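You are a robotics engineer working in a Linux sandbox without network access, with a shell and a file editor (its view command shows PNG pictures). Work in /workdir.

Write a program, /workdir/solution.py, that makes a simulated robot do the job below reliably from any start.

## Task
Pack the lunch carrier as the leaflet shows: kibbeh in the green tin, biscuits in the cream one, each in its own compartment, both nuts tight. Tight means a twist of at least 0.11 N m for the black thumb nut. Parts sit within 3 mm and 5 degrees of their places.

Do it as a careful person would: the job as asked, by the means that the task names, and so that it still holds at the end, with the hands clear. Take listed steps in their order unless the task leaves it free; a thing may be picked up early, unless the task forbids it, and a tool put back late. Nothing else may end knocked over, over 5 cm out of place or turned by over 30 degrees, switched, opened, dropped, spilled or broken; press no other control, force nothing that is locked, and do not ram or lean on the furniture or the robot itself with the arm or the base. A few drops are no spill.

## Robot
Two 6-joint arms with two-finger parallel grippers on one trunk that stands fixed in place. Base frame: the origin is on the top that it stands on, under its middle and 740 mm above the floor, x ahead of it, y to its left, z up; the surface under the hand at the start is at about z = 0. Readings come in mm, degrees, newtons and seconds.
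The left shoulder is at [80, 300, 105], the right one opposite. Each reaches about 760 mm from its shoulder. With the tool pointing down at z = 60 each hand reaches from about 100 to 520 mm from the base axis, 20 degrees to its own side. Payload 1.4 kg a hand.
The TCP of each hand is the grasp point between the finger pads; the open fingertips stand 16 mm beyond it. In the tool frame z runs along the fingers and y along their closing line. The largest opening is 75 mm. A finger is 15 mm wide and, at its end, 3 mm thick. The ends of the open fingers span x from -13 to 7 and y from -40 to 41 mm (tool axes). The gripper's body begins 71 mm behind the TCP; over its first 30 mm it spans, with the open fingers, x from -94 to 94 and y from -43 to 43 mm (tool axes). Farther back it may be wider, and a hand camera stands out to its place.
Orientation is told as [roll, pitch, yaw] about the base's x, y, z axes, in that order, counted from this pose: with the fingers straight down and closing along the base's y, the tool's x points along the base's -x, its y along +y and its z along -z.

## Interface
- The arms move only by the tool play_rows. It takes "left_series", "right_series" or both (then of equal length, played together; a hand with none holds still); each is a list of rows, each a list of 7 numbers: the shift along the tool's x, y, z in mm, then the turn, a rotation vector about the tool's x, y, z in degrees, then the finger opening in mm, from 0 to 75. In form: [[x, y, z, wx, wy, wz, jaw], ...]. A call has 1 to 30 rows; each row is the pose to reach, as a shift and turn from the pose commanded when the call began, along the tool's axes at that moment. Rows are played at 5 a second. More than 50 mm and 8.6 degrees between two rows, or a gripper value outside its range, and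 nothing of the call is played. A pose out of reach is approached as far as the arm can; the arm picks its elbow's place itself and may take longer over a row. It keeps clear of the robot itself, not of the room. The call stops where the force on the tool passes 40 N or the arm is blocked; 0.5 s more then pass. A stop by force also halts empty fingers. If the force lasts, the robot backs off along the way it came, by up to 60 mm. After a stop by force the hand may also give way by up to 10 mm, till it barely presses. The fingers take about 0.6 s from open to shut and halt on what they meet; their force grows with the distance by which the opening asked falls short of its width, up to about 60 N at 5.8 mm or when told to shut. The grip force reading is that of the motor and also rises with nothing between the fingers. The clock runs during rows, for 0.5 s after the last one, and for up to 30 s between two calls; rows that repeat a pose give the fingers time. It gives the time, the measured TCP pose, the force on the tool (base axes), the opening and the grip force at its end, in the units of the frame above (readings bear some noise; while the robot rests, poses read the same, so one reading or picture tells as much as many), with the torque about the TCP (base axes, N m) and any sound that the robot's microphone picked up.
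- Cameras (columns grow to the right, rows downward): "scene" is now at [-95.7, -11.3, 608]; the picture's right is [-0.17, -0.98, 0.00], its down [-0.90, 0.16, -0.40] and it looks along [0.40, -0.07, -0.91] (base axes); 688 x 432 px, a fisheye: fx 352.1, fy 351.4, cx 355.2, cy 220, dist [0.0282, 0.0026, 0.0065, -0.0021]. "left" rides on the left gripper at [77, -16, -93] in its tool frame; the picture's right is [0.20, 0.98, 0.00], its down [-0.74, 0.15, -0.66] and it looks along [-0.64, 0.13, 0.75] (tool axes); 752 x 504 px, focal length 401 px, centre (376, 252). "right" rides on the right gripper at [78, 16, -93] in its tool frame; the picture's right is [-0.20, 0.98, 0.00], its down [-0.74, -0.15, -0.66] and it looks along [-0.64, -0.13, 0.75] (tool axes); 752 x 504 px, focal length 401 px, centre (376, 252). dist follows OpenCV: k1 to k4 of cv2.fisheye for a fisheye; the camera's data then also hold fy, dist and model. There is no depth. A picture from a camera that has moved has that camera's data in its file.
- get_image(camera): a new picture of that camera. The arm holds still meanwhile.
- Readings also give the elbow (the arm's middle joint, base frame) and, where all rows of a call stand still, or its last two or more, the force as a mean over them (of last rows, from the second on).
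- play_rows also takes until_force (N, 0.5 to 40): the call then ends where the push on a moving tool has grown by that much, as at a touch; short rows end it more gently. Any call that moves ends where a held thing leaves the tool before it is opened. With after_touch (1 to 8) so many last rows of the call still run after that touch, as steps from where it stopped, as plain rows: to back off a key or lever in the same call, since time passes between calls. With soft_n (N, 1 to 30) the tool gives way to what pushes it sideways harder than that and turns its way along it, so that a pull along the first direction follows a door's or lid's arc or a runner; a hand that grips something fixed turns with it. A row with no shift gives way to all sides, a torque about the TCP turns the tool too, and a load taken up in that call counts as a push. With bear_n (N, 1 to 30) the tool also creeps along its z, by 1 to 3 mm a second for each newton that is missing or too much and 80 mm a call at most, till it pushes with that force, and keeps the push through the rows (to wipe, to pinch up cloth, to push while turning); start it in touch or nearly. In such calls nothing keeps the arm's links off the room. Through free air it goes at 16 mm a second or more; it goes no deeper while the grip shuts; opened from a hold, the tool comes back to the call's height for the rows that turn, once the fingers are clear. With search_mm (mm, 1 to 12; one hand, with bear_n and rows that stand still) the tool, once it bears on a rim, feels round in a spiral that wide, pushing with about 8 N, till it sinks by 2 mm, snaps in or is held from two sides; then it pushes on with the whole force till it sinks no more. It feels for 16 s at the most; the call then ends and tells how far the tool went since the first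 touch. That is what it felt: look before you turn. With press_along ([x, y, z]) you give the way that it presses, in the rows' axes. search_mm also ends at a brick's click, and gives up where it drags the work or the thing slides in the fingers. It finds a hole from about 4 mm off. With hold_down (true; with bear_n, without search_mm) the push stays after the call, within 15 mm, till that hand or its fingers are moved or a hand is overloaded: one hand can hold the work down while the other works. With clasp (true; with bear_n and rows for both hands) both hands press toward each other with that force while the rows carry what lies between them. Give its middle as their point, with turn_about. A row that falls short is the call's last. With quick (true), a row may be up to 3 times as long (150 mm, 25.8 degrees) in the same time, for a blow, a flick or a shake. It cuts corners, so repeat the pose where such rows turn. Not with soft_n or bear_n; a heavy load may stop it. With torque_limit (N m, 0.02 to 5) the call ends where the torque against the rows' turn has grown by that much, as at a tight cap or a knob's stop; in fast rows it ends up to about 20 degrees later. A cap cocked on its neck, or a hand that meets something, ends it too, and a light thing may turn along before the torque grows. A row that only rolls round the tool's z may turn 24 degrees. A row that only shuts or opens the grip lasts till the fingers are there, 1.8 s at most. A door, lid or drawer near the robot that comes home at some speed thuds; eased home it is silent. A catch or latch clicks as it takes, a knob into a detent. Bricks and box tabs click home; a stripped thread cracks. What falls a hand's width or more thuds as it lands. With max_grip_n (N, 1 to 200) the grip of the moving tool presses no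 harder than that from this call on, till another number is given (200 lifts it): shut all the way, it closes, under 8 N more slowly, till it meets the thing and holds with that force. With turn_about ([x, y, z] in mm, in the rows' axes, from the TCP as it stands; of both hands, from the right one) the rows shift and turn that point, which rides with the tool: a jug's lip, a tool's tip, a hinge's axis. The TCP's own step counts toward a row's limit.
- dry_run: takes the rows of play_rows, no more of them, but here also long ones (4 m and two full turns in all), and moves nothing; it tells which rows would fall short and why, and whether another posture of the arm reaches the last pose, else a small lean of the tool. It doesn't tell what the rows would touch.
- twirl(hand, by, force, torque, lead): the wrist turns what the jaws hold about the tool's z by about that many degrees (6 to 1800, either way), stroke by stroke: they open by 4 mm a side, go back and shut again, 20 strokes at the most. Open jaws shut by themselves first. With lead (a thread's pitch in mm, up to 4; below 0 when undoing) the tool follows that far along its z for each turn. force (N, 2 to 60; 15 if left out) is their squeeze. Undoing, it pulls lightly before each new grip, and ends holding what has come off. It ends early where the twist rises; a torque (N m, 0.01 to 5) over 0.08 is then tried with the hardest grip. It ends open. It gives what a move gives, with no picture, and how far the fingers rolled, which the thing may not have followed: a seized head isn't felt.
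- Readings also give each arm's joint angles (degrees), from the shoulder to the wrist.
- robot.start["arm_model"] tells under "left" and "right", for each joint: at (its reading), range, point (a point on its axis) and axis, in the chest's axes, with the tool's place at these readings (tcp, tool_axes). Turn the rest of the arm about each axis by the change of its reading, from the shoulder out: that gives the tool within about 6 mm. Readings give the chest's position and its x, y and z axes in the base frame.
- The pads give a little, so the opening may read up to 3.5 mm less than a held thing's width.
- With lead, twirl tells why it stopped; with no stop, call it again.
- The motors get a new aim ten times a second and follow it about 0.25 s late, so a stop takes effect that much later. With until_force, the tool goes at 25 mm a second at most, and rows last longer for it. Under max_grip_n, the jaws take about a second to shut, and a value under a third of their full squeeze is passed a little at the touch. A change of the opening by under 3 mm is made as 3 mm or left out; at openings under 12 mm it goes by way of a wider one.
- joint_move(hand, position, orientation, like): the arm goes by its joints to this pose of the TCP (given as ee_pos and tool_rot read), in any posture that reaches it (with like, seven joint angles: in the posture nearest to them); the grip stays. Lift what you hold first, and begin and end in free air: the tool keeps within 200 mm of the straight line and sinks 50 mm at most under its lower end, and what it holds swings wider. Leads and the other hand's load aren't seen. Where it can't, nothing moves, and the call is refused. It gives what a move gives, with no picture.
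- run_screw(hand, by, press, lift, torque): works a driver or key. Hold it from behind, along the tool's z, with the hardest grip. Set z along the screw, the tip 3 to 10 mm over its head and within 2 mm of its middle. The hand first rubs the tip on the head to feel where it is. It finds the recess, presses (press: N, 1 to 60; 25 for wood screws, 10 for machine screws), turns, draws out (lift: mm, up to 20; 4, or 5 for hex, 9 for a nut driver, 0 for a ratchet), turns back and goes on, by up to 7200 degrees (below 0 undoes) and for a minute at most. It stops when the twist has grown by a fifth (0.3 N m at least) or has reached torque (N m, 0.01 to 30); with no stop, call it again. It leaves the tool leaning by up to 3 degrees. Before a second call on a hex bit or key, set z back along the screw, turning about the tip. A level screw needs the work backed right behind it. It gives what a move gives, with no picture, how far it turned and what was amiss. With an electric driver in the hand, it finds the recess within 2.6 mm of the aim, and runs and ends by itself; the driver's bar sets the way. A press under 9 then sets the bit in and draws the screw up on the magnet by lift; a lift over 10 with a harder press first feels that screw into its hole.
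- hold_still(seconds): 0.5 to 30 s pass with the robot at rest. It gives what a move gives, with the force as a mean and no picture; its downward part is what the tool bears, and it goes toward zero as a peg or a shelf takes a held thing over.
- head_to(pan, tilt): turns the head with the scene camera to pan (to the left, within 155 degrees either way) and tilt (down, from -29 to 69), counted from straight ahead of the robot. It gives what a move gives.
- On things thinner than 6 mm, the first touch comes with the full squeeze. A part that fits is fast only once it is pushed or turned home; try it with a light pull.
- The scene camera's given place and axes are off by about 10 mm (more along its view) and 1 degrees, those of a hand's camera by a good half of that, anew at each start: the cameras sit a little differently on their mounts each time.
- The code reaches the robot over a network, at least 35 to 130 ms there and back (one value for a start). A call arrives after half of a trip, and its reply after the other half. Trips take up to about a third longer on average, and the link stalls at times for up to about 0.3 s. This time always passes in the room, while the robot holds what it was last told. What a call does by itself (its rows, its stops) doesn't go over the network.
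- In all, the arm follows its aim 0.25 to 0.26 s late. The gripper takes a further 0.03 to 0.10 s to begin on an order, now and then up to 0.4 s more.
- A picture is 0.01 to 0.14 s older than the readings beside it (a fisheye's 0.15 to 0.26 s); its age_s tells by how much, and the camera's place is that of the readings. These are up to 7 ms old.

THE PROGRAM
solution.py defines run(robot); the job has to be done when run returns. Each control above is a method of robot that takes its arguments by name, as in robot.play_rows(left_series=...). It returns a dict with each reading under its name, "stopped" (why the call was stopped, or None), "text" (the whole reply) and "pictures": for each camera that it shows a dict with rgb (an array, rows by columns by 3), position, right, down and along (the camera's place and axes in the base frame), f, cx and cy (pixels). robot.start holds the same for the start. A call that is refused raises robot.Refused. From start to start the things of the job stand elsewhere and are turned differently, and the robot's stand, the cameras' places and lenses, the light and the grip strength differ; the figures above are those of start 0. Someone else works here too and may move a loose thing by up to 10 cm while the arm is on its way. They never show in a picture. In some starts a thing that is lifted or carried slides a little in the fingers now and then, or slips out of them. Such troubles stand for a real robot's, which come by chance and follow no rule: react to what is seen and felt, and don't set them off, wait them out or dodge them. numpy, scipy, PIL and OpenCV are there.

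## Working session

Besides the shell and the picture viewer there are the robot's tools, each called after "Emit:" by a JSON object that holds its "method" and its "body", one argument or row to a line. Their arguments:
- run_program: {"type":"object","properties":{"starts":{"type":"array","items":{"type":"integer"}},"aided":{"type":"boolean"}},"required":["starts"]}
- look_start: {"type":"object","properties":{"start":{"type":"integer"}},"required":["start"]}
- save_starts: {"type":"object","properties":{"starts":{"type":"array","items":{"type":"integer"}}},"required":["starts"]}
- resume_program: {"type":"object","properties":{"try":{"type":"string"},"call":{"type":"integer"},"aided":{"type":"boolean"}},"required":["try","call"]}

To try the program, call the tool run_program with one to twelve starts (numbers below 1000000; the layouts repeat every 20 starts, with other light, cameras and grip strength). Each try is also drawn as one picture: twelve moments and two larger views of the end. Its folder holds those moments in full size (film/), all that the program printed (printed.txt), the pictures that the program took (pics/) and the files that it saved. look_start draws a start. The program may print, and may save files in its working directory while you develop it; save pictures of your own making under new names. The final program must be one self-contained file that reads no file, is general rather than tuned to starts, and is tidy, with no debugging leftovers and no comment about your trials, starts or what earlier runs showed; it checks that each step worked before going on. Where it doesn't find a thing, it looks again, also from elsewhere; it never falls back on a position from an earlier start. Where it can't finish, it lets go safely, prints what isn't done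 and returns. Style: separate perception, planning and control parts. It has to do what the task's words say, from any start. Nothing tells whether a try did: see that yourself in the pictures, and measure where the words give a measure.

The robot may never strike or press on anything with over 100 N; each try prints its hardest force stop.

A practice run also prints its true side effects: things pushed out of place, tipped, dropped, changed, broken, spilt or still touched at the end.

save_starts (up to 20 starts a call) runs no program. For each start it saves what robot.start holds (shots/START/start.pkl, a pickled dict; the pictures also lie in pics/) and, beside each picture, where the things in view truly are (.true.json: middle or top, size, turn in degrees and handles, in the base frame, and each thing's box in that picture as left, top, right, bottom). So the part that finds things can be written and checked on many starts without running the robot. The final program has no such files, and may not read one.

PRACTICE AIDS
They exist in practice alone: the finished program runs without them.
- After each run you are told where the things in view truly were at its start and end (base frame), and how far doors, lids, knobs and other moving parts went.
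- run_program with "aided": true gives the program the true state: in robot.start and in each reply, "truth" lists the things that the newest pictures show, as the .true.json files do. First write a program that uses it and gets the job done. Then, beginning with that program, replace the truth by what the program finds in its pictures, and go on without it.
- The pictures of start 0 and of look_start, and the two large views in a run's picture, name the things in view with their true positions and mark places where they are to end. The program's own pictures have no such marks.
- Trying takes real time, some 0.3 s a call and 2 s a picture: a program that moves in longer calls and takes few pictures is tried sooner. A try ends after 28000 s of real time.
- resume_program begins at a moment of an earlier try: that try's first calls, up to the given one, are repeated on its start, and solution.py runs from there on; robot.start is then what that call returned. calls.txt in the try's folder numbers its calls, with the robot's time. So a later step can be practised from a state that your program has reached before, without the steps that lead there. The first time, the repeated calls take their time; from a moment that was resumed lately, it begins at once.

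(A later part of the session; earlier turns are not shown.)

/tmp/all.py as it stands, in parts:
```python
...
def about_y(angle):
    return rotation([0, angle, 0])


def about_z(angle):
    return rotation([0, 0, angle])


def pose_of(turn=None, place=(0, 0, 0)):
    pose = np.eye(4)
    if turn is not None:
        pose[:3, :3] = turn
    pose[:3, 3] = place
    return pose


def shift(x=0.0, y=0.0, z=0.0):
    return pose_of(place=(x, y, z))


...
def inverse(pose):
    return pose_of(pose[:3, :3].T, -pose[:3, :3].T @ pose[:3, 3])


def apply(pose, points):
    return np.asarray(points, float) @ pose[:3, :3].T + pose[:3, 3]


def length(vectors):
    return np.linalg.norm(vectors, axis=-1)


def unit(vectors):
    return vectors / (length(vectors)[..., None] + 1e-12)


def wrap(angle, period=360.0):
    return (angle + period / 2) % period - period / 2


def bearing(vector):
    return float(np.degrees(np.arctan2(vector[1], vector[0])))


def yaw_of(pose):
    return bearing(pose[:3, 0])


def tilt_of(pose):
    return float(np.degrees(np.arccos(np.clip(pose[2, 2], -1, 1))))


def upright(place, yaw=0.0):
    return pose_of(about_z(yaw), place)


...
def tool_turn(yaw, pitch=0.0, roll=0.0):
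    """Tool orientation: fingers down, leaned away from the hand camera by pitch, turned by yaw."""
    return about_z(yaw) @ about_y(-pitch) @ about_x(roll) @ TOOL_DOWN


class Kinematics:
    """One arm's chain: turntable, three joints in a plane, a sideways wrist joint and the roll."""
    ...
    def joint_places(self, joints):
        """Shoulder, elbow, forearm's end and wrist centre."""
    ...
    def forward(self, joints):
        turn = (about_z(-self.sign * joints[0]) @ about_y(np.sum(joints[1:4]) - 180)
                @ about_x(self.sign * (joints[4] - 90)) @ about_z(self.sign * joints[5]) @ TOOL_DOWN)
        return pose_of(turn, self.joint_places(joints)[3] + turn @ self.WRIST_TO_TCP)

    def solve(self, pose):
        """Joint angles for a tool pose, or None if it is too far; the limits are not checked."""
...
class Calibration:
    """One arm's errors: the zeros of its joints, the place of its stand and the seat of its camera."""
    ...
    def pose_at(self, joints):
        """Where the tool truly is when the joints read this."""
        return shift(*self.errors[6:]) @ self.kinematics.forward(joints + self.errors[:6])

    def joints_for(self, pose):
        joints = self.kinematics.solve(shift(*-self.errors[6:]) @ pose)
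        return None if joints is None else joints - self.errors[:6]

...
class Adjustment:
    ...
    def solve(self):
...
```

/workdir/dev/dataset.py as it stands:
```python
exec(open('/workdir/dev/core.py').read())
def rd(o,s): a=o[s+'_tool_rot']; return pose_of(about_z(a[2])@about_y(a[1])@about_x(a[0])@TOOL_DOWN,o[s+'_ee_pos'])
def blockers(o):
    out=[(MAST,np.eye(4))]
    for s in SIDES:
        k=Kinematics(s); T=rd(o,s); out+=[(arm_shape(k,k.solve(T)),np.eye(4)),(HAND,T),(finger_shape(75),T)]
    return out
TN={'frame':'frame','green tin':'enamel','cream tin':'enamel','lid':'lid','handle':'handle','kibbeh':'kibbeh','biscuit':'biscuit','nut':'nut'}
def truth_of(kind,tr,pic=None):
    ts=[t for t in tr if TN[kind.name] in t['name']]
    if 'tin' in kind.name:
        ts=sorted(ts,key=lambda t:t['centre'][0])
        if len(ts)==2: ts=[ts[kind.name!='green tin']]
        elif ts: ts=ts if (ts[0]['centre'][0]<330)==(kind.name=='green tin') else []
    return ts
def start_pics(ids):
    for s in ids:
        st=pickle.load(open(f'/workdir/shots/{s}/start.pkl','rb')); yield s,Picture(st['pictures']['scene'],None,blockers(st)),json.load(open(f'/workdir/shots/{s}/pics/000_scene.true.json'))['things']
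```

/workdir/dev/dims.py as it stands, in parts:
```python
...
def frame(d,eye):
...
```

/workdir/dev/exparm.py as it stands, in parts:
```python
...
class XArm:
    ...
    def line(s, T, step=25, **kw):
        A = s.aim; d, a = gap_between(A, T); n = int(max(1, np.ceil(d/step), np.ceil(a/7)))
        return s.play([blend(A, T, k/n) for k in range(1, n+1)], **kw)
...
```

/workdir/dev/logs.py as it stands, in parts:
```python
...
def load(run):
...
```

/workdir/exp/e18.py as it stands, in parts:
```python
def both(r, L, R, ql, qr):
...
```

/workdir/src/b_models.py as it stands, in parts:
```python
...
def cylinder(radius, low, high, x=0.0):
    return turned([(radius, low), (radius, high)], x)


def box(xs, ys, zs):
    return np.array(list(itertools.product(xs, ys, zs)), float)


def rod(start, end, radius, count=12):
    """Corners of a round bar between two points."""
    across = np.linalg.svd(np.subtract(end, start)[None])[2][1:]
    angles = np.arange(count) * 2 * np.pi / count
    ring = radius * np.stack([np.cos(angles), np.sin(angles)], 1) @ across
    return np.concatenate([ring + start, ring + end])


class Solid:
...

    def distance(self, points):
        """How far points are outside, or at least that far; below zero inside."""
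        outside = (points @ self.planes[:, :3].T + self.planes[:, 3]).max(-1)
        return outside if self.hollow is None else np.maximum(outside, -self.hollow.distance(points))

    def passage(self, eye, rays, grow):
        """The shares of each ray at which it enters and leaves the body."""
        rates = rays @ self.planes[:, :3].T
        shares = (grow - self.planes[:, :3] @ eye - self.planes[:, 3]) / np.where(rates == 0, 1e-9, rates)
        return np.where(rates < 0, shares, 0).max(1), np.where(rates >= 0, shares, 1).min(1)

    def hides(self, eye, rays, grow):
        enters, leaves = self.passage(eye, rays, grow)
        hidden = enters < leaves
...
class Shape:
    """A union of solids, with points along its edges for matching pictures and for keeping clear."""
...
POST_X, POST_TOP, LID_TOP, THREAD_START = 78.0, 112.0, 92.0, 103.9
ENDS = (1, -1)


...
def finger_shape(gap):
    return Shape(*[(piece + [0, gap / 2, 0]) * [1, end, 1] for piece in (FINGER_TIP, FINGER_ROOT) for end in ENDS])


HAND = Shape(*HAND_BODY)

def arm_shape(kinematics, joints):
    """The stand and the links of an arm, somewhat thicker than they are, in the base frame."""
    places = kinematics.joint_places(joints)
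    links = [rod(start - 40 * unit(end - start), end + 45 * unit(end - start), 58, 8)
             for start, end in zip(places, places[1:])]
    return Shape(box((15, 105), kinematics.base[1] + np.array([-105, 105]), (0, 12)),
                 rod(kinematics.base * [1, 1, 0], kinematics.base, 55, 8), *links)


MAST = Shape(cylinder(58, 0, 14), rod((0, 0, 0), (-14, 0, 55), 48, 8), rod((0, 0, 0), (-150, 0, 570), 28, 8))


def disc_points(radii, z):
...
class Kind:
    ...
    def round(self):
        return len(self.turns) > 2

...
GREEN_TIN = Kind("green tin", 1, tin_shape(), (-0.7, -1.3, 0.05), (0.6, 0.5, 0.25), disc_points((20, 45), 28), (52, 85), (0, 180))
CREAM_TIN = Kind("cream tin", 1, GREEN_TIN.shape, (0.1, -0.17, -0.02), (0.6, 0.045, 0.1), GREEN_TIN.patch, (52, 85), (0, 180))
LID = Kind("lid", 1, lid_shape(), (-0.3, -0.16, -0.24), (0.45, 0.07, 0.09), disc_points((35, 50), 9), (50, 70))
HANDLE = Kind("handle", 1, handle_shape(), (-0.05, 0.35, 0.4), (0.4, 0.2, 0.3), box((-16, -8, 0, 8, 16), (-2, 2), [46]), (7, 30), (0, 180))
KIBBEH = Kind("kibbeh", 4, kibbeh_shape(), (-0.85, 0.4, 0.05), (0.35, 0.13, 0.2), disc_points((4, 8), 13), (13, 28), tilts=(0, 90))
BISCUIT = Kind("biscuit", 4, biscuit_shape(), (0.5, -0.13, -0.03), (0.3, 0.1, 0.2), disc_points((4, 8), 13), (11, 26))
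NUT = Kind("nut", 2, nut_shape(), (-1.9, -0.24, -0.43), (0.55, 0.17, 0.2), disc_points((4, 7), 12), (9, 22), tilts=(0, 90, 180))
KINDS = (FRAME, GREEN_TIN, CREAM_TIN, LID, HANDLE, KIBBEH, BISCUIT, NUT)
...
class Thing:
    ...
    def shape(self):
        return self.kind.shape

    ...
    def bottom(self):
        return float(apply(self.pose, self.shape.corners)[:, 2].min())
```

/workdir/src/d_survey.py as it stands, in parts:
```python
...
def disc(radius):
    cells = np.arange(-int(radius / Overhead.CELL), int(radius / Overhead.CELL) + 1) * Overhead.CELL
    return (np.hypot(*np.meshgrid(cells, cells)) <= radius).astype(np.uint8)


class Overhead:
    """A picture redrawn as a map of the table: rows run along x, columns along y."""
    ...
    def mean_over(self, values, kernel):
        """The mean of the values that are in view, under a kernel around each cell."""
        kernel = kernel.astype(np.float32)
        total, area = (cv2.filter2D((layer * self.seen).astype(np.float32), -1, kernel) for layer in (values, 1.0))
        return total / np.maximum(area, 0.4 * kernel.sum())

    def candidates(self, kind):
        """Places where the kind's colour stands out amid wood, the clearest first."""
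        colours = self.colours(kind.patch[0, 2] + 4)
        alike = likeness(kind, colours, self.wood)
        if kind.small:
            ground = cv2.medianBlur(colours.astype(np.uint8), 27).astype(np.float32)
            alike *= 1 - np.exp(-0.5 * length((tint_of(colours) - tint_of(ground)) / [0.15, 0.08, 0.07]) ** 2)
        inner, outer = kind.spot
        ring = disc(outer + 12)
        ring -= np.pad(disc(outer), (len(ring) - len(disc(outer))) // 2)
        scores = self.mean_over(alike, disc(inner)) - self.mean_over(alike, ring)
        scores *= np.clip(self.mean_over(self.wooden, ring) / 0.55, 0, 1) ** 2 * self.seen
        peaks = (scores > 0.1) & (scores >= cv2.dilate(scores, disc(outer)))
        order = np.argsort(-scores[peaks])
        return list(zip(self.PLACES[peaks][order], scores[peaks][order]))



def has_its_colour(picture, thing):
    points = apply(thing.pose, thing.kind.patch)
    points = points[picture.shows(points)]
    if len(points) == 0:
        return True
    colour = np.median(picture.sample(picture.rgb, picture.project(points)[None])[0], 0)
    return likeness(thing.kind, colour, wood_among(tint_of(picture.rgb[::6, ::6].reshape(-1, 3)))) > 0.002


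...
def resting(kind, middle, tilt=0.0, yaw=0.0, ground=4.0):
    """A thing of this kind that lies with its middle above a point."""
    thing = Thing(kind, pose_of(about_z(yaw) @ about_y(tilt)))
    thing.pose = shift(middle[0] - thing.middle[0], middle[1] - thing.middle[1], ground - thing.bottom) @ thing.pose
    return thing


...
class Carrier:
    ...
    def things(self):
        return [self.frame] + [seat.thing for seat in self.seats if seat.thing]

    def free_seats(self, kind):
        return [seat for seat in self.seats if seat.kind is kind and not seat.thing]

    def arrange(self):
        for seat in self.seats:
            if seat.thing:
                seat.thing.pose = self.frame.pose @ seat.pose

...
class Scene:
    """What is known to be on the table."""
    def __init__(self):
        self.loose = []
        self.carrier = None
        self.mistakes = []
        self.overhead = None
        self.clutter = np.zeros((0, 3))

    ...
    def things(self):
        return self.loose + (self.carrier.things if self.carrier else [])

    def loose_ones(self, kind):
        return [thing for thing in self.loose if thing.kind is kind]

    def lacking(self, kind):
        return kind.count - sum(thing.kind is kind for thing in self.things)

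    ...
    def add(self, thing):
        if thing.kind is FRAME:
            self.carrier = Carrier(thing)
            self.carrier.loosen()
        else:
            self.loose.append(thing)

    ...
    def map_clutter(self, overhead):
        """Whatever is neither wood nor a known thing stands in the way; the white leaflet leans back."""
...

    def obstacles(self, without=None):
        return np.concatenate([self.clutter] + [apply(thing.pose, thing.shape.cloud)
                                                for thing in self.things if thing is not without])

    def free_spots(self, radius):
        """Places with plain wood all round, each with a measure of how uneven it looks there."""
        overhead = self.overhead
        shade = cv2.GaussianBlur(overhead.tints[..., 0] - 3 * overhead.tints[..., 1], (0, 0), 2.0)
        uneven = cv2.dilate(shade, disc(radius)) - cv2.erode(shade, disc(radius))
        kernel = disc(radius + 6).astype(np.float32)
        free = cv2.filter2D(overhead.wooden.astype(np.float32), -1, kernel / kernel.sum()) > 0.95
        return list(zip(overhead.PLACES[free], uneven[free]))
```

View /tmp/a.png

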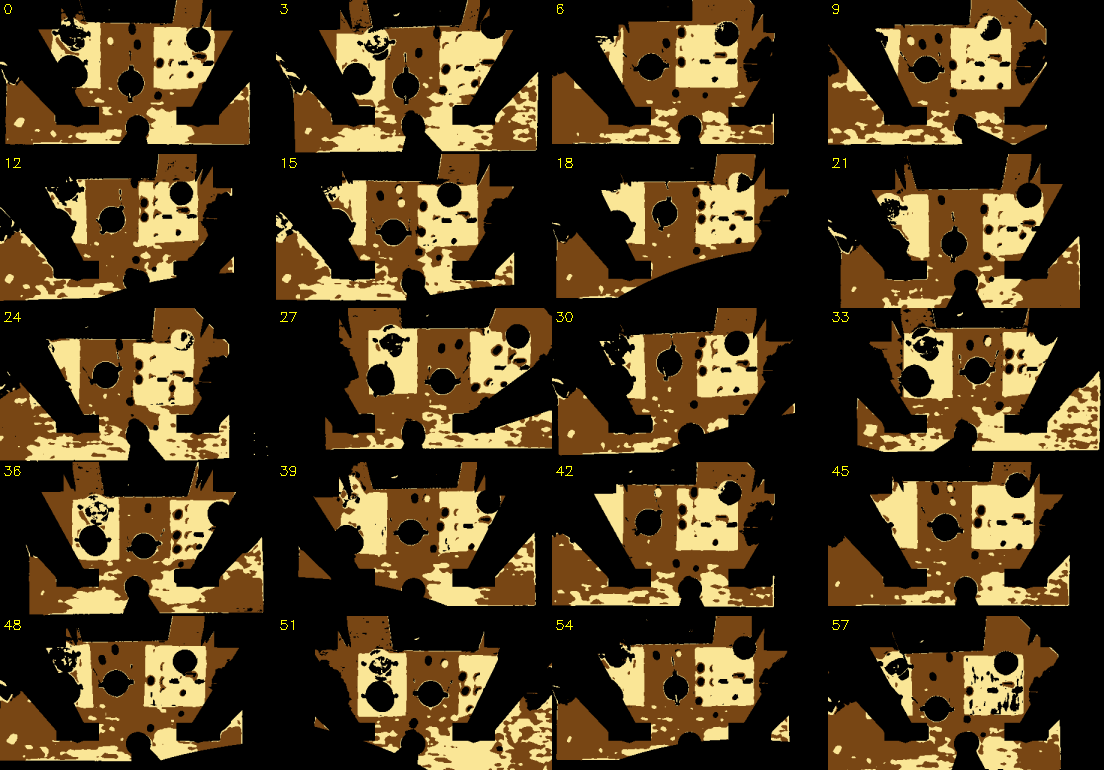

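```bash
cd /workdir
python - <<'E'
import re
p='/workdir/src/d_survey.py'; s=open(p).read()
i=s.index('    def obstacles(self, without=None):')
s=s[:i]+'''    def obstacles(self, without=None):
        return np.concatenate([self.clutter, FIXTURES] + [apply(thing.pose, thing.shape.cloud) for thing in self.things
                                                          if thing is not without and thing is not self.held])

    def free_spots(self, radius, without=None):
        """Points, well apart, on the table or on a board, that have level bare wood all round."""
        overhead = self.overhead
        places = overhead.PLACES
        bare = overhead.wooden.copy()
        if without is not None:
            bare |= length(places - without.middle[:2]) < without.shape.radius + 15
        on_board = overhead.mean_over(overhead.boards(), disc(radius + 8))
        free = (overhead.mean_over(bare, disc(radius + 8)) > 0.93) & (np.abs(on_board - 0.5) > 0.38)
        vacant = np.ones(bare.shape, np.uint8)
        cells = np.round((self.obstacles(without)[:, :2] - places[0, 0]) / overhead.CELL).astype(int)
        vacant[tuple(cells.clip(0, np.array(bare.shape) - 1).T)] = 0
        room = cv2.distanceTransform(vacant, cv2.DIST_L2, 5) * overhead.CELL
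        free &= overhead.seen & (room > radius + 12) & (places[..., 0] > 80)
        spots = []
        for cell in np.argwhere(free)[np.argsort(-room[free])][::3]:
            place = places[tuple(cell)]
            if all(length(place - spot[:2]) > 45 for spot in spots):
                spots.append(np.array([*place, BOARD_HEIGHT * (on_board[tuple(cell)] > 0.5)]))
        return spots
'''
s=s.replace('''        return list(zip(self.PLACES[peaks][order], scores[peaks][order]))


''','''        return list(zip(self.PLACES[peaks][order], scores[peaks][order]))

    def boards(self):
        """Where the wood is the paler one of the boards."""
        paleness = cv2.GaussianBlur(self.tints @ np.float32([0.15, -1, -0.5]), (0, 0), 1.5)
        values = paleness[self.wooden & (self.PLACES[..., 0] > 100)]
        split = values.mean()
        for _ in range(8):
            split = (np.median(values[values < split]) + np.median(values[values >= split])) / 2
        return paleness > split

''')
s=s.replace('''        self.loose = []
        self.carrier = None
''','''        self.loose = []
        self.held = None
        self.carrier = None
''')
s=s.replace('''        return self.loose + (self.carrier.things if self.carrier else [])''','''        return self.loose + ([self.held] if self.held else []) + (self.carrier.things if self.carrier else [])''')
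open(p,'w').write(s)
p='/workdir/src/b_models.py'; s=open(p).read()
s=s.replace('''def arm_shape(kinematics, joints):
    """The stand and the links of an arm, somewhat thicker than they are, in the base frame."""
    places = kinematics.joint_places(joints)
    links = [rod(start - 40 * unit(end - start), end + 45 * unit(end - start), 58, 8)
             for start, end in zip(places, places[1:])]
    return Shape(box((15, 105), kinematics.base[1] + np.array([-105, 105]), (0, 12)),
                 rod(kinematics.base * [1, 1, 0], kinematics.base, 55, 8), *links)


MAST = Shape(cylinder(58, 0, 14), rod((0, 0, 0), (-14, 0, 55), 48, 8), rod((0, 0, 0), (-150, 0, 570), 28, 8))
''','''def arm_shape(kinematics, joints):
    """The links of an arm, somewhat thicker than they are, in the base frame."""
    places = kinematics.joint_places(joints)
    return Shape(*[rod(start - 40 * unit(end - start), end + 45 * unit(end - start), 58, 8)
                   for start, end in zip(places, places[1:])])


MAST = Shape(cylinder(58, 0, 14), rod((0, 0, 0), (-14, 0, 55), 48, 12), rod((0, 0, 0), (-150, 0, 570), 28, 8))
STANDS = Shape(*[piece for y in (300, -300)
                 for piece in (box((15, 105), (y - 105, y + 105), (0, 12)), rod((60, y, 0), (60, y, 105), 50, 12))])
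FIXTURES = np.concatenate([MAST.cloud, STANDS.cloud])
''')
s=s.replace('''ENDS = (1, -1)
''','''BOARD_HEIGHT = 8.0
ENDS = (1, -1)
''')
s=s.replace('''    def distance(self, points):
        """How far each point is from the shape, at least."""
        return np.min([solid.distance(points) for solid in self.solids], 0)
''','''    def distance(self, points):
        """How far each point is from the shape, at least."""
        return np.min([solid.distance(points) for solid in self.solids], 0)

    def clearance(self, pose, points, enough=30.0):
        """How far the shape, at a pose, keeps from all these points; no more than enough."""
        local = (points - pose[:3, 3]) @ pose[:3, :3]
        local = local[np.all((local > self.corners.min(0) - enough) & (local < self.corners.max(0) + enough), 1)]
        return float(self.distance(local).min(initial=enough))

    def lowest(self, pose):
        return float((self.corners @ pose[2, :3]).min() + pose[2, 3])
''')
s=s.replace('''        return float(apply(self.pose, self.shape.corners)[:, 2].min())''','''        return self.shape.lowest(self.pose)

    @property
    def top(self):
        return float(apply(self.pose, self.shape.corners)[:, 2].max())

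    @property
    def standing(self):
        return tilt_of(self.pose) < 35''')
open(p,'w').write(s)
E
cat > src/f_planning.py <<'E'


# ======================================================================================
# Planning
# ======================================================================================

@dataclass
class Handling:
    """How the fingers take a kind of thing.

    holds are the places for the pads, as x, y and the tool's yaw in the thing's axes; tip_height is that
    of the fingertips above its underside; gaps are the least and the most that the fingers read on it.
    """
    holds: tuple
    tip_height: float
    leans: tuple
    gaps: tuple
    opening: int
    release: int
    soft: bool = False


ON_AXIS = ((0, 0, 0),)
TIN_HANDLING = Handling(((0, -20, 90), (-20, 0, 0)), 6.5, (-12, 0, 12, 24, 34), (0.8, 5), 20, 16)
FOOD_HANDLING = Handling(ON_AXIS, 7, (-20, 0, 12, 24, 34), (29, 36), 46, 40, soft=True)
HANDLING = {GREEN_TIN: TIN_HANDLING, CREAM_TIN: TIN_HANDLING, KIBBEH: FOOD_HANDLING, BISCUIT: FOOD_HANDLING,
            LID: Handling(ON_AXIS, 13, (0, 12, 24, 34), (17, 25), 44, 34),
            HANDLE: Handling(ON_AXIS, 34, (0, 12, 24, 34, 44), (12, 18), 38, 30),
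            NUT: Handling(ON_AXIS, 6, (-30, -15, 0, 15, 25, 35), (22, 28), 42, 36)}
TIPPING_LEANS = (-38, -30, -15, 0, 15, 30, 38)
PARKED = np.array([-35.0, -30, 75, 80, 90, 0])
HOVER = 9.0
STROKE_STEP = 8.0


def grasp_at(point, yaw, lean, depth=5.0):
    """The tool's pose with a point between the pads, this far beyond the TCP."""
    turn = tool_turn(yaw, lean)
    return pose_of(turn, point - depth * turn[:, 2])


@functools.lru_cache(maxsize=None)
def standing_grasps(kind):
    """The tool's poses on a thing that stands, in the thing's axes."""
    handling = HANDLING[kind]
    poses = [grasp_at(np.array([x, y, 0.0]), yaw, lean) for x, y, yaw in handling.holds for lean in handling.leans]
    return [shift(z=handling.tip_height - finger_shape(0).lowest(pose)) @ pose for pose in poses]


def lying_grasps(thing):
    """The tool's poses, in the thing's axes, that let it be tipped upright about the fingers' closing line."""
    yaws = bearing(thing.pose[:3, 2]) + np.arange(0, 360, 30 if tilt_of(thing.pose) > 150 else 180)
    waist = apply(thing.pose, [0, 0, 13.3])
    poses = [grasp_at(waist, yaw, lean, 9.0) for yaw in yaws for lean in TIPPING_LEANS]
    return [inverse(thing.pose) @ shift(z=max(thing.bottom + 3 - finger_shape(0).lowest(pose), 0)) @ pose
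            for pose in poses]


def way_to(thing, grasp):
    """The tool's poses for taking a thing: where it looks at it, where it hovers and where it grips."""
    gripping = thing.pose @ grasp
    hovering = shift(z=thing.top + 8 - finger_shape(0).lowest(gripping)) @ gripping
    return [hovering @ shift(z=-35), hovering, gripping]


def way_into(frame, seat, goal, hold):
    """The tool's poses for seating a part: where it arrives, where it hovers and where it lets go."""
    rise = seat.entry + HOVER - seat.pose[2, 3]
    return [frame.pose @ shift(z=height) @ goal @ inverse(hold) for height in (rise + 7, rise, 0)]


def segment_distance(point, start, end):
    share = np.clip((point - start) @ (end - start) / length(end - start) ** 2, 0, 1)
    return length(point - start - share * (end - start))


class Room:
    """Judges the poses of one arm by its joints' limits and by what stands in the way."""

    BULGES = (((-22, 0, -61), 114), ((85, 0, -119), 62))
    LIFTED = np.array([0.0, -12, 85, 80, 90, 0])
    LIFTS = (0.0, 0.1, 0.22, 0.4, 0.65, 1.0)

    def __init__(self, calibration, obstacles):
        self.calibration = calibration
        self.kinematics = calibration.kinematics
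        self.obstacles = obstacles

    def strain(self, poses):
        """A cost that grows toward the joints' limits and with the tool's lean."""
        margin = np.inf
        for pose in poses:
            margin = min(margin, self.kinematics.margin(self.calibration.joints_for(pose)))
            if margin < 2:
                return np.inf
        return 12 / margin + ((180 - tilt_of(poses[-1])) / 40) ** 2

    def clearance(self, joints, gap, load=None):
        """How far the hand, and its load as shape and pose in the hand, keep from everything."""
        pose = self.calibration.pose_at(joints)
        points = self.obstacles[np.all(np.abs(self.obstacles[:, :2] - pose[:2, 3]) < 230, 1)]
        shoulder, elbow = self.kinematics.joint_places(joints)[:2]
        distances = [HAND.clearance(pose, points), HAND.lowest(pose), finger_shape(gap).clearance(pose, points) + 6]
        for middle, radius in self.BULGES:
            middle = apply(self.kinematics.forward(joints), middle)
            distances.append(2 - radius + min(segment_distance(middle, shoulder, elbow),
                                              segment_distance(middle, shoulder * [1, 1, 0], shoulder) - 6.5))
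        if load:
            distances.append(load[0].clearance(pose @ load[1], points))
        return min(distances)

    def crowding(self, poses, gap, least=7.0):
        """A cost that grows as the hand comes near to things."""
        nearest = least + 18
        for pose in poses[::-1]:
            nearest = min(nearest, self.clearance(self.calibration.joints_for(pose), gap))
            if nearest < least:
                return np.inf
        return 12 / (nearest - least + 2) - 0.6

    def cheapest(self, options, gap):
        """The least cost, and its label, among options that each hold an extra cost, poses and a label."""
        best = (np.inf, None)
        for cost, poses, label in sorted(((extra + self.strain(poses), poses, label) for extra, poses, label in options),
                                         key=lambda option: option[0]):
            if cost >= best[0]:
                break
            best = min(best, (cost + self.crowding(poses, gap), label), key=lambda pair: pair[0])
        return best

    def route(self, start, goal, gap, load=None):
        """Postures that lead from one to another, lifted no more than is needed to keep clear; or None."""
        floor = 45.0 if load else 68.0

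        def state(joints):
            pose = self.calibration.pose_at(joints)
            lowest = min([finger_shape(gap).lowest(pose)] + ([load[0].lowest(pose @ load[1])] if load else []))
            return pose[:3, 3], np.array([self.clearance(joints, gap, load), lowest])

        ends = [state(start), state(goal)]

        @functools.lru_cache(maxsize=None)
        def clear(first, second):
            first, second = np.array(first), np.array(second)
            for share in np.linspace(0, 1, 2 + int(np.abs((second - first) * [1, 1, 1, 0.6, 0.5, 0.35]).max() / 2)):
                place, spare = state(first + share * (second - first))
                needed = np.min([(20, floor)] + [least - 1.5 + 0.25 * length((place - end)[:2]) for end, least in ends], 0)
                if np.any(spare < needed):
                    return False
            return True

        def lifted(joints, share):
            return joints + share * (self.LIFTED - joints) * [0, 1, 1, 1, 1, 0]

        for leaving, arriving in sorted(itertools.product(self.LIFTS, self.LIFTS), key=lambda pair: sum(pair) + max(pair)):
            postures = [start, lifted(start, leaving), lifted(goal, arriving), goal]
            if all(clear(tuple(postures[leg]), tuple(postures[leg + 1])) for leg in (0, 2, 1)):
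                return postures
        return None

    def viewpoints(self, point, distances, floor):
        """Postures, with the fingertips above a height, from which the hand camera sees a point."""
        found = []
        azimuth = bearing(point - self.kinematics.base)
        for turn, lean, distance in itertools.product((0, -35, 35, -70, 70, -100, 100), (10, -10, -25, 25, 40), distances):
            pose = pose_of(tool_turn(azimuth + turn, lean))
            camera = pose @ self.calibration.mount
            pose = shift(*(point - apply(camera, distance * unit(np.array([0, -0.17, 1]))))) @ pose
            joints = self.calibration.joints_for(pose)
            if (self.kinematics.margin(joints) > 5 and finger_shape(75).lowest(pose) > floor
                    and self.clearance(joints, 75) >= 30):
                found.append(joints)
        return found


@dataclass
class Pick:
    cost: float
    side: str
    thing: Thing
    grasp: np.ndarray


@dataclass
class Threading:
    """The arm that turns a nut, its grasp, and the nut's yaws through one stroke."""
    cost: float
    side: str
    grasp: np.ndarray
    yaws: np.ndarray


class Planner:
    """Chooses arms, grasps and places from what is known of the scene."""

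    def __init__(self, scene, calibrations):
        self.scene = scene
        self.calibrations = calibrations

    def room(self, side, without=None):
        return Room(self.calibrations[side], self.scene.obstacles(without))

    def picks(self, thing, without=None, joints=None):
        """For each arm and way of holding, the best pick of a thing; joints are the arms' present ones."""
        found = {}
        gap = HANDLING[thing.kind].opening
        grasps = standing_grasps(thing.kind) if thing.standing else lying_grasps(thing)
        turns = [upright((0, 0, 0), turn) for turn in (thing.kind.turns if thing.standing else (0,))]
        for side in SIDES:
            room = self.room(side, without or thing)
            for number, grasp in enumerate(grasps):
                options = [(self.detour(side, joints, way[1]), way, turn @ grasp)
                           for turn in turns for way in [way_to(thing, turn @ grasp)]
                           if finger_shape(gap).lowest(way[-1]) > thing.bottom + 2]
                cost, chosen = room.cheapest(options, gap)
                if chosen is not None:
                    found[side, number] = Pick(cost, side, thing, chosen)
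        return found

    def detour(self, side, joints, pose):
        goal = self.calibrations[side].joints_for(pose) if joints else None
        return 0.0 if goal is None else min(np.abs(goal - joints[side]).max() / 100, 0.5)

    def seating(self, side, kind, hold):
        """The cost of seating a part that is held so, with the seat and the part's pose in the frame's axes."""
        carrier = self.scene.carrier
        options = []
        for seat, turn in itertools.product(carrier.free_seats(kind), kind.turns):
            goal = seat.pose @ upright((0, 0, 0), turn)
            way = way_into(carrier.frame, seat, goal, hold)
            across = abs(wrap(yaw_of(goal @ inverse(hold)), 180)) > 45
            options.append((1.0 * (HANDLING[kind] is TIN_HANDLING and not across), way, (seat, goal)))
        return self.room(side).cheapest(options, HANDLING[kind].release)

    def seatings(self, kind):
        return {(side, number): self.seating(side, kind, inverse(grasp))[0]
                for side in SIDES for number, grasp in enumerate(standing_grasps(kind))}

    def direct_picks(self, thing, seatings, without=None, joints=None):
        """The picks of a standing thing from which it can be seated, with the cost of both."""
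        return [Pick(pick.cost + seatings[key], pick.side, thing, pick.grasp)
                for key, pick in self.picks(thing, without, joints).items() if seatings[key] < np.inf]

    def next_pick(self, things, joints):
        """The best pick among things of one kind: one that leads to a seat, else one that leads nearer to it."""
        seatings = self.seatings(things[0].kind)
        picks = [pick for thing in things if thing.standing for pick in self.direct_picks(thing, seatings, None, joints)]
        if picks:
            return min(picks, key=lambda pick: pick.cost)
        picks = [pick for thing in things for pick in self.picks(thing, None, joints).values()]
        for pick in sorted(picks, key=lambda pick: pick.cost + self.least_tilt(pick) / 10):
            if self.stopover(pick.side, pick.thing, inverse(pick.grasp), seatings) is not None:
                return pick
        return None

    @staticmethod
    def least_tilt(pick):
        """How nearly upright a thing can be set down from a pick."""
        return 0.0 if pick.thing.standing else min(tilt_of(pose_of(tool_turn(0, lean)) @ inverse(pick.grasp))
                                                   for lean in TIPPING_LEANS)

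    def stopover(self, side, thing, hold, seatings=None):
        """The pose in which to set a held thing down on the table, so that it can be seated or righted from there."""
        kind = thing.kind
        seatings = seatings or self.seatings(kind)
        room = self.room(side, thing)
        reach = length(kind.shape.corners[:, :2]).max()
        found = []
        for spot in self.scene.free_spots(reach + 12 if kind.small else reach - 15, thing):
            options = {}
            for pose in self.poses_on(spot, thing, hold):
                tilt = tilt_of(pose)
                rest = 0 if tilt < 24 else 90 if abs(tilt - 90) < 22 else None
                if rest is not None and kind.shape.clearance(pose, room.obstacles) > 10:
                    yaw = bearing(pose[:3, 2]) if rest else 0.0 if kind.round else yaw_of(pose)
                    way = [shift(z=45) @ pose @ inverse(hold), pose @ inverse(hold)]
                    options.setdefault((rest, round(yaw)), []).append((abs(tilt - rest) / 20 + rest / 20, way, pose))
            for (rest, yaw), ways in options.items():
                cost, pose = room.cheapest(ways, HANDLING[kind].opening)
                if pose is not None:
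                    found.append((cost + length(spot[:2] - self.scene.carrier.frame.middle[:2]) / 100, pose,
                                  resting(kind, spot, rest, yaw, spot[2])))
        best, chosen = np.inf, None
        for cost, pose, rested in sorted(found, key=lambda option: option[0]):
            if cost + 3 > best:
                break
            onward = (self.direct_picks(rested, seatings, thing) if rested.standing else
                      [pick for pick in self.picks(rested, thing).values() if self.least_tilt(pick) < 24])
            cost += min([pick.cost for pick in onward], default=np.inf)
            if cost < best:
                best, chosen = cost, pose
        return chosen

    @staticmethod
    def poses_on(spot, thing, hold):
        """The poses that a held thing can be given just above a spot: upright, or as the tool's lean allows."""
        yaws = range(0, 360, 30)
        turns = [about_z(yaw) for yaw in yaws]
        if len(thing.kind.tilts) > 1 and not thing.standing:
            turns = [tool_turn(yaw, lean) @ hold[:3, :3] for yaw in yaws for lean in TIPPING_LEANS]
        for turn in turns:
            middle = turn @ thing.shape.middle
            yield pose_of(turn, spot + [-middle[0], -middle[1], 1 - thing.shape.lowest(pose_of(turn))])

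    def threading(self, nut):
        """The best way to turn a nut that is on its post, or None."""
        found = []
        for side, grasp in itertools.product(SIDES, standing_grasps(NUT)):
            room = self.room(side, nut)
            yaws = bearing(nut.middle - room.kinematics.base) + np.arange(120, -121, -STROKE_STEP)
            costs = []
            for yaw in yaws:
                way = [upright([*nut.pose[:2, 3], z], yaw) @ grasp for z in (THREAD_START + 26, LID_TOP + 6)]
                cost = room.strain(way)
                costs.append(cost if cost == np.inf else cost + room.crowding(way, HANDLING[NUT].release))
            off_centre = length(apply(grasp, -Kinematics.WRIST_TO_TCP)[:2])
            for count in (16, 11, 6):
                found += [Threading(max(costs[first:first + count]) + 20 / count + off_centre / 30, side, grasp,
                                    yaws[first:first + count]) for first in range(len(yaws) - count + 1)]
        best = min(found, key=lambda threading: threading.cost)
        return best if best.cost < np.inf else None
E
sed -i 's/out=\[(MAST,np.eye(4))\]/out=[(MAST,np.eye(4)),(STANDS,np.eye(4))]/' dev/dataset.py
cat > dev/plantest.py <<'E'
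exec(open('/workdir/dev/dataset.py').read())
H={'frame':56,'green tin':20,'cream tin':20,'lid':14,'handle':27,'nut':9.5,'kibbeh':13,'biscuit':13}
EXTRA={3:[(155,-346,9.5)],7:[],11:[(150,-400,9.5)],19:[(186,-408,9.5)]}
def true_scene(s):
    _,pic,tr=next(start_pics([s])); sc=Scene()
    for k in KINDS:
        for t in truth_of(k,tr):
            R=about_z(t['yaw'])@about_y(t['tilt'] if k.small else 0)
            if k is KIBBEH and t['tilt']>100: R=R@about_y(180)
            sc.add(Thing(k,pose_of(R,np.array(t['centre'])-R@[0,0,H[k.name]])))
    for p in EXTRA.get(s%20,[]):
        if sc.lacking(NUT)>0: sc.add(Thing(NUT,upright(np.array(p)-[0,0,9.5])))
    pic.blockers=pic.blockers[:2]; o=Overhead(pic); sc.map_clutter(o)
    sc.clutter=sc.clutter[(sc.clutter[:,0]>440)&(sc.clutter[:,2]!=55)]
    o.wooden|=(np.abs(o.PLACES[...,1])<450)&(o.PLACES[...,0]<450)
    return sc
def desc(T,side):
    k=Kinematics(side); q=k.solve(T); return f'lean{np.degrees(np.arcsin(-T[2,0]))*1:.0f} m{k.margin(q):.0f}'
for s in map(int,sys.argv[1:]):
    sc=true_scene(s); cal={x:Calibration(x) for x in SIDES}; P=Planner(sc,cal); out=[]; t0=time.time(); J={x:PARKED for x in SIDES}
    def go(side,T,gap,load=None,without=None):
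        q=cal[side].joints_for(T); r=P.room(side,without).route(J[side],q,gap,load); J[side]=q
        if r is None: out.append('NOROUTE')
    for seat in sc.carrier.seats:
        kind=seat.kind
        for n in range(5):
            if not sc.loose_ones(kind): out.append('MISSING'); break
            pk=P.next_pick(sc.loose_ones(kind),J)
            if pk is None: out.append(f'{kind.name[:3]}:NONE'); sc.loose.remove(sc.loose_ones(kind)[0]); break
            other=SIDES[pk.side=='left']; J[other]=PARKED; h=HANDLING[kind]
            way=way_to(pk.thing,pk.grasp); go(pk.side,way[0],h.opening); J[pk.side]=cal[pk.side].joints_for(way[1]); hold=inverse(pk.grasp)
            c,ch=P.seating(pk.side,kind,hold)
            if ch:
                w=way_into(sc.carrier.frame,*ch,hold); go(pk.side,w[0],h.release,(kind.shape,hold),pk.thing)
                out.append(f'{kind.name[:3]}:{pk.side[0].upper()}{180-tilt_of(way[2]):.0f}({pk.cost:.1f})'); sc.loose.remove(pk.thing); ch[0].thing=pk.thing; sc.carrier.arrange(); break
            pose=P.stopover(pk.side,pk.thing,hold); go(pk.side,shift(z=45)@pose@pk.grasp,h.release,(kind.shape,hold),pk.thing)
            tl=tilt_of(pose); m=apply(pose,kind.shape.middle); out.append(f'{kind.name[:3]}:{pk.side[0].upper()}->({m[0]:.0f},{m[1]:.0f},t{tl:.0f})')
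            pk.thing.pose=resting(kind,m,0 if tl<45 else 90,yaw_of(pose) if tl<45 else bearing(pose[:3,2]),kind.shape.lowest(pose)-1).pose
    for seat in sc.carrier.seats[-2:]:
        if seat.thing:
            th=P.threading(seat.thing); out.append('NOTHREAD' if th is None else f'thr:{th.side[0].upper()}{180-tilt_of(th.grasp):.0f}x{len(th.yaws)}({th.cost:.1f})')
    print(s,f'{time.time()-t0:.0f}s',' '.join(out),flush=True)
E
export OMP_NUM_THREADS=1 OPENBLAS_NUM_THREADS=1; (timeout 560 python dev/plantest.py 0 2 10 > /tmp/p1.txt 2>&1 &  timeout 560 python dev/plantest.py 7 9 11 > /tmp/p2.txt 2>&1; wait); cat /tmp/p1.txt /tmp/p2.txt
```

```text
0 19s gre:L0(2.5) kib:L12(4.5) kib:R34(4.7) kib:L34(5.0) kib:L34(4.9) cre:L12(1.9) bis:L12(4.6) NOROUTE bis:L34(4.6) bis:R34(4.9) bis:L34(5.6) NOROUTE lid:R12(1.9) han:R24(4.8) nut:R15(2.3) nut:R15(3.3) thr:L15x16(3.9) thr:L15x16(3.5)
2 19s NOROUTE gre:L12(1.8) kib:L12(4.5) kib:L34(4.8) kib:L34(5.0) kib:L24(5.9) NOROUTE cre:L24(3.5) bis:L34(4.7) bis:L34(5.0) bis:L12(5.3) bis:L24(5.9) lid:R->(224,114,t0) NOROUTE lid:L12(1.7) han:L24(2.7) nut:L15(2.2) nut:L15(2.3) thr:L15x16(3.9) thr:L15x16(3.6)
10 33s NOROUTE gre:L0(2.5) kib:L12(4.6) kib:L34(4.5) kib:R34(4.9) kib:R24(5.6) NOROUTE cre:L12(2.4) bis:L34(4.7) bis:L34(4.9) bis:L24(5.5) bis:R24(6.1) NOROUTE lid:R24(2.5) han:L44(3.9) nut:L25(2.7) nut:L->(251,201,t104) NOROUTE nut:L15(1.5) thr:L15x6(6.3) thr:L15x16(3.7)
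7 32s NOROUTE gre:R24(2.0) kib:L34(4.9) kib:R34(5.1) kib:R34(5.6) kib:R->(173,-63,t0) kib:L34(5.2) NOROUTE cre:R34(3.2) bis:R34(4.6) bis:R34(5.6) bis:R24(6.0) bis:R24(7.3) NOROUTE lid:R12(2.0) han:R24(3.0) nut:R15(2.2) nut:R30(5.1) thr:R15x16(3.8) thr:R15x16(3.8)
9 38s NOROUTE gre:L12(1.7) kib:R34(5.5) kib:L24(6.1) kib:R24(6.3) kib:R->(176,99,t91) kib:R->(224,99,t22) kib:L34(5.1) NOROUTE cre:L12(1.9) bis:L34(4.7) bis:L34(4.6) bis:L24(5.8) bis:L24(7.0) NOROUTE lid:R34(2.7) han:L24(3.7) nut:L15(2.2) nut:L25(2.5) thr:L15x16(3.7) thr:L15x16(3.7)
11 19s NOROUTE gre:L24(2.6) kib:R34(4.7) kib:L34(4.8) kib:R34(5.2) kib:R24(5.8) NOROUTE cre:L24(2.7) bis:R34(4.6) bis:R34(5.5) NOROUTE bis:L34(6.1) NOROUTE bis:R24(6.4) lid:R12(1.8) han:R24(2.7) nut:R15(2.7) nut:R15(3.4) thr:R15x16(3.5) thr:L15x16(3.9)
```

```bash
cd /workdir && cat > /tmp/t.py <<'E'
import sys; sys.argv=sys.argv[:1]
exec(open('/workdir/dev/plantest.py').read())
sc=true_scene(2); cal={x:Calibration(x) for x in SIDES}; P=Planner(sc,cal); r=P.room('left')
for q6 in (0,40,80,115,-80):
    print(q6,[round(r.clearance(np.array([*q[:5],q6]),40)) for q in (PARKED,Room.LIFTED,[0,-5,85,75,90],[0,-20,80,75,90])])
seat=sc.carrier.seats[0]; seat.thing=sc.loose_ones(GREEN_TIN)[0]; sc.loose.remove(seat.thing); sc.carrier.arrange()
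pts=apply(seat.thing.pose,GREEN_TIN.shape.cloud); seat=sc.carrier.seats[1]
for g,lean in zip(standing_grasps(KIBBEH),FOOD_HANDLING.leans):
    print(lean,g[:3,3],[round(finger_shape(40).clearance(sc.carrier.frame.pose@shift(z=2)@seat.pose@upright((0,0,0),t)@g,pts),1) for t in range(45,406,15)])
E
python /tmp/t.py
```

```text
0 [30, 30, 30, 30]
40 [30, 30, 30, 30]
80 [30, 30, 30, 30]
115 [30, 30, 30, 30]
-80 [30, 30, 30, 30]
-20 [ 1.71  0.   23.49] [-2.5, -2.6, -3.7, -3.6, -5.0, -3.7, -3.8, -3.1, -4.4, -1.5, 1.0, 2.1, 1.2, 0.2, 0.2, -2.3, -4.4, -3.8, -3.6, -3.4, -4.0, -3.6, -2.9, -2.6, -2.5]
0 [ 0.  0. 22.] [-2.2, -2.9, -3.7, -3.6, -3.3, -3.8, -3.8, -3.6, -2.0, -0.6, 1.2, 0.9, 1.3, -0.4, -0.5, -0.5, -2.5, -3.2, -3.8, -3.2, -3.0, -3.6, -2.6, -3.4, -2.2]
12 [-1.04  0.   22.92] [-1.4, -2.1, -2.9, -3.5, -2.5, -3.0, -3.4, -2.7, -2.9, -1.0, 1.3, 1.5, 1.7, 1.0, 0.4, -2.3, -2.5, -3.1, -3.5, -3.0, -3.0, -3.1, -1.9, -2.1, -1.4]
24 [-2.03  0.   23.14] [1.5, -0.2, -2.5, -2.8, -2.3, -2.5, -3.6, -3.0, -3.0, -3.4, -1.0, 1.3, 2.5, 0.5, -0.3, -3.4, -2.4, -3.0, -3.8, -3.0, -3.0, -2.7, -1.4, 0.2, 1.5]
34 [-2.8   0.   22.79] [3.3, 0.5, -0.9, -2.3, -2.3, -2.5, -3.6, -3.0, -3.0, -3.6, -3.1, -1.8, -0.6, -2.5, -3.1, -3.6, -3.4, -2.9, -3.8, -2.7, -2.7, -2.6, -0.7, 0.9, 3.3]
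```

```bash
cd /workdir && cat > /tmp/t.py <<'E'
import sys; sys.argv=sys.argv[:1]
exec(open('/workdir/dev/plantest.py').read())
sc=true_scene(2); cal={x:Calibration(x) for x in SIDES}; P=Planner(sc,cal); J={x:PARKED for x in SIDES}
pk=P.next_pick(sc.loose_ones(GREEN_TIN),J); way=way_to(pk.thing,pk.grasp); r=P.room('left'); q=cal['left'].joints_for(way[0]); print(r.route(PARKED,q,20))
hold=inverse(pk.grasp); c,ch=P.seating('left',GREEN_TIN,hold); w=way_into(sc.carrier.frame,*ch,hold); r=P.room('left',pk.thing)
q0=cal['left'].joints_for(way[1]); q1=cal['left'].joints_for(w[0]); load=(GREEN_TIN.shape,hold); print(q0,q1)
for q in (q0,q1):
  for s in (0,.05,.1,.22,.4,.65,1):
    qq=q+s*(Room.LIFTED-q)*[0,1,1,1,1,0]; T=cal['left'].pose_at(qq); print(s,T[:3,3],r.clearance(qq,16,load),load[0].lowest(T@hold))
E
python /tmp/t.py
```

```text
[array([-35., -30.,  75.,  80.,  90.,   0.]), array([-35., -30.,  75.,  80.,  90.,   0.]), array([-43.98,   7.94,  99.34,  63.6 ,  97.84,  40.39]), array([-43.98,   7.94,  99.34,  63.6 ,  97.84,  40.39])]
[-44.82  10.05 104.75  55.98  97.71  39.55] [ 21.58  -0.61 103.27  72.13 100.82  64.08]
0 [290.17 521.04  71.92] 30.0 49.49999999999989
0.05 [291.23 520.5   81.97] 30.0 58.70367973820783
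0.1 [292.05 519.71  92.05] 30.0 67.9368775212667
0.22 [292.98 516.81 116.24] 30.0 90.14386963700686
0.4 [291.67 509.77 152.24] 30.0 123.26698380565242
0.65 [284.54 494.74 200.7 ] 30.0 167.93165890824574
1 [264.69 463.93 262.85] 30.0 225.24516108333734
0 [310.61 192.65 128.42] 14.97948000000013 105.99999999999994
0.05 [311.71 190.48 135.09] 12.065682222005599 111.39440026256881
0.1 [312.65 188.38 141.83] 11.154756239695097 116.87047312827674
0.22 [314.23 183.6  158.25] 28.539323703442143 130.32303761200058
0.4 [314.76 177.18 183.45] 30.0 151.22152735993802
0.65 [311.75 169.78 219.18] 30.0 181.35145520354206
1 [300.09 162.5  269.52] 30.0 224.73914867151993
```

```bash
cd /workdir && python - <<'E'
p='/workdir/src/f_planning.py'; s=open(p).read()
s=s.replace('''        ends = [state(start), state(goal)]
''','''        ends = [(place, np.minimum(spare - 1.5, (7, floor))) for place, spare in (state(start), state(goal))]
''')
s=s.replace('''[least - 1.5 + 0.25 * length((place - end)[:2]) for end, least in ends], 0)''','''[least + 0.2 * length((place - end)[:2]) for end, least in ends], 0)''')
s=s.replace('''        return 12 / (nearest - least + 2) - 0.6''','''        return 12 / (nearest - least + 4) - 12 / 22''')
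s=s.replace('''((180 - tilt_of(poses[-1])) / 40) ** 2''','''((180 - tilt_of(poses[-1])) / 30) ** 2''')
s=s.replace('''            options.append((1.0 * (HANDLING[kind] is TIN_HANDLING and not across), way, (seat, goal)))
''','''            if tilt_of(way[-1]) > 130:
                options.append((2.0 * (HANDLING[kind] is TIN_HANDLING and not across), way, (seat, goal)))
''')
open(p,'w').write(s)
E
export OMP_NUM_THREADS=1 OPENBLAS_NUM_THREADS=1; (timeout 560 python dev/plantest.py 0 1 2 3 4 5 6 7 8 9 > /tmp/p1.txt 2>&1 &  timeout 560 python dev/plantest.py 10 11 12 13 14 15 16 17 18 19 > /tmp/p2.txt 2>&1; wait); cat /tmp/p1.txt /tmp/p2.txt | sed 's/([0-9]*\.[0-9])//g'
```

```text
0 18s gre:L0 kib:L12 kib:R24 kib:R24 kib:L24 cre:L12 bis:L12 bis:R24 bis:R24 bis:L24 lid:R12 han:R24 nut:R15 nut:R15 thr:L15x16 thr:L15x16
1 18s gre:L12 kib:R12 kib:R7 kib:L24 kib:L24 cre:L12 bis:R12 bis:R24 bis:L24 bis:L24 lid:R12 han:L44 nut:L15 nut:R15 thr:L15x16 thr:L15x16
2 19s gre:L12 kib:L12 kib:L24 kib:L34 kib:L34 cre:L12 bis:L12 bis:L24 bis:L34 bis:L34 lid:R->(224,114,t0) lid:L12 han:L24 nut:L15 nut:L15 thr:L15x16 thr:L15x16
3 20s gre:L->(212,237,t0) gre:L0 kib:R12 kib:R11 kib:R24 kib:L24 cre:L12 bis:R12 bis:R24 bis:L24 bis:R34 lid:R12 han:R24 nut:R15 nut:R30 thr:L15x16 thr:L15x16
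4 17s gre:L0 kib:L0 kib:L6 kib:L24 kib:L34 cre:L12 bis:R24 bis:L24 bis:L34 bis:L24 lid:R24 han:L24 nut:L15 nut:L15 thr:L15x16 thr:L15x16
5 17s gre:L12 kib:L0 kib:L24 kib:R24 kib:R24 cre:L12 bis:L24 bis:R24 bis:L0 bis:L34 NOROUTE lid:R24 han:R24 nut:R15 nut:L35 thr:L15x16 thr:L15x16
6 17s gre:L12 kib:L0 kib:L24 kib:R24 kib:L34 cre:L12 bis:L0 bis:L24 bis:L34 bis:L24 NOROUTE lid:R34 han:L24 nut:L15 nut:L15 thr:L15x16 thr:L15x16
7 29s gre:R24 kib:R24 kib:L34 kib:R34 kib:R->(173,-63,t0) kib:L34 NOROUTE cre:R34 bis:R24 bis:R34 bis:R24 bis:R34 lid:R12 han:R12 nut:R15 nut:R30 thr:R15x16 thr:R15x16
8 15s gre:L0 kib:L12 kib:R24 kib:L24 kib:L34 cre:L12 bis:L24 bis:R24 bis:R34 bis:L34 lid:R24 han:R34 nut:R15 nut:L25 thr:L15x11 thr:L15x16
9 35s gre:L12 kib:L0 kib:L24 kib:R24 kib:R->(224,99,t91) kib:R->(224,99,t22) kib:L34 cre:L12 bis:L0 bis:L24 bis:L34 bis:L24 NOROUTE lid:R34 han:L24 nut:L15 nut:L15 thr:L15x16 thr:L15x16
10 64s gre:L0 kib:L12 kib:L24 kib:L34 kib:L34 cre:L12 bis:L12 bis:R24 bis:L34 bis:R34 lid:R24 han:L44 nut:L25 nut:L->(251,201,t104) nut:L->(422,201,t90) nut:L->(335,-27,t22) nut:L25 thr:L15x6 thr:L15x16
11 33s gre:L24 kib:L12 kib:R24 kib:L24 kib:R24 cre:L24 bis:R24 bis:R34 bis:R24 bis:L->(113,-66,t0) bis:L24 lid:R12 han:R12 nut:R15 nut:R15 thr:R15x16 thr:R15x16
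12 15s gre:L0 kib:L12 kib:R24 kib:R24 kib:L29 cre:L12 bis:L12 bis:R24 bis:L24 bis:R34 lid:R24 han:L44 nut:L15 nut:R25 thr:L15x11 thr:L15x16
13 18s gre:L12 kib:R24 kib:L24 kib:R34 kib:R34 cre:L24 bis:R24 bis:R34 bis:R24 bis:R34 lid:R12 han:R24 nut:R15 nut:R15 thr:R15x16 thr:L15x16
14 16s gre:L12 kib:L12 kib:R24 kib:L24 kib:R24 cre:L12 bis:L12 bis:R24 bis:R34 bis:L34 lid:R24 han:R34 nut:L15 nut:R25 thr:L15x11 thr:L15x16
15 29s gre:L0 kib:L12 kib:R24 kib:R24 kib:L->(350,204,t12) kib:L24 cre:L12 bis:L12 bis:L24 bis:L34 bis:R24 NOROUTE lid:R24 han:R24 nut:L15 nut:R15 thr:L15x16 thr:L15x16
16 16s gre:L0 kib:R12 kib:L24 kib:L24 kib:R24 cre:L12 bis:R12 bis:R34 bis:L34 bis:R34 lid:R12 han:R12 nut:R15 nut:NONE thr:R15x16
17 37s gre:L0 kib:L0 kib:R24 kib:R34 kib:R->(101,60,t91) kib:R->(224,12,t22) kib:R34 cre:L12 bis:R24 bis:R34 bis:R24 bis:R34 NOROUTE lid:R24 han:R24 nut:L15 nut:L15 thr:L15x6 thr:L15x16
18 13s gre:L0 kib:L24 kib:L24 kib:L34 kib:L34 cre:L12 bis:L24 bis:R24 bis:L34 bis:R34 lid:R24 han:L44 nut:R25 nut:L25 thr:L15x16 thr:L15x11
19 43s gre:L12 kib:R24 kib:L24 kib:R24 kib:R->(182,-21,t91) kib:L->(182,84,t22) kib:L12 cre:L12 bis:R24 bis:L34 bis:R34 bis:R34 lid:R12 han:R24 nut:R15 nut:R15 thr:R15x16 thr:L15x16
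```

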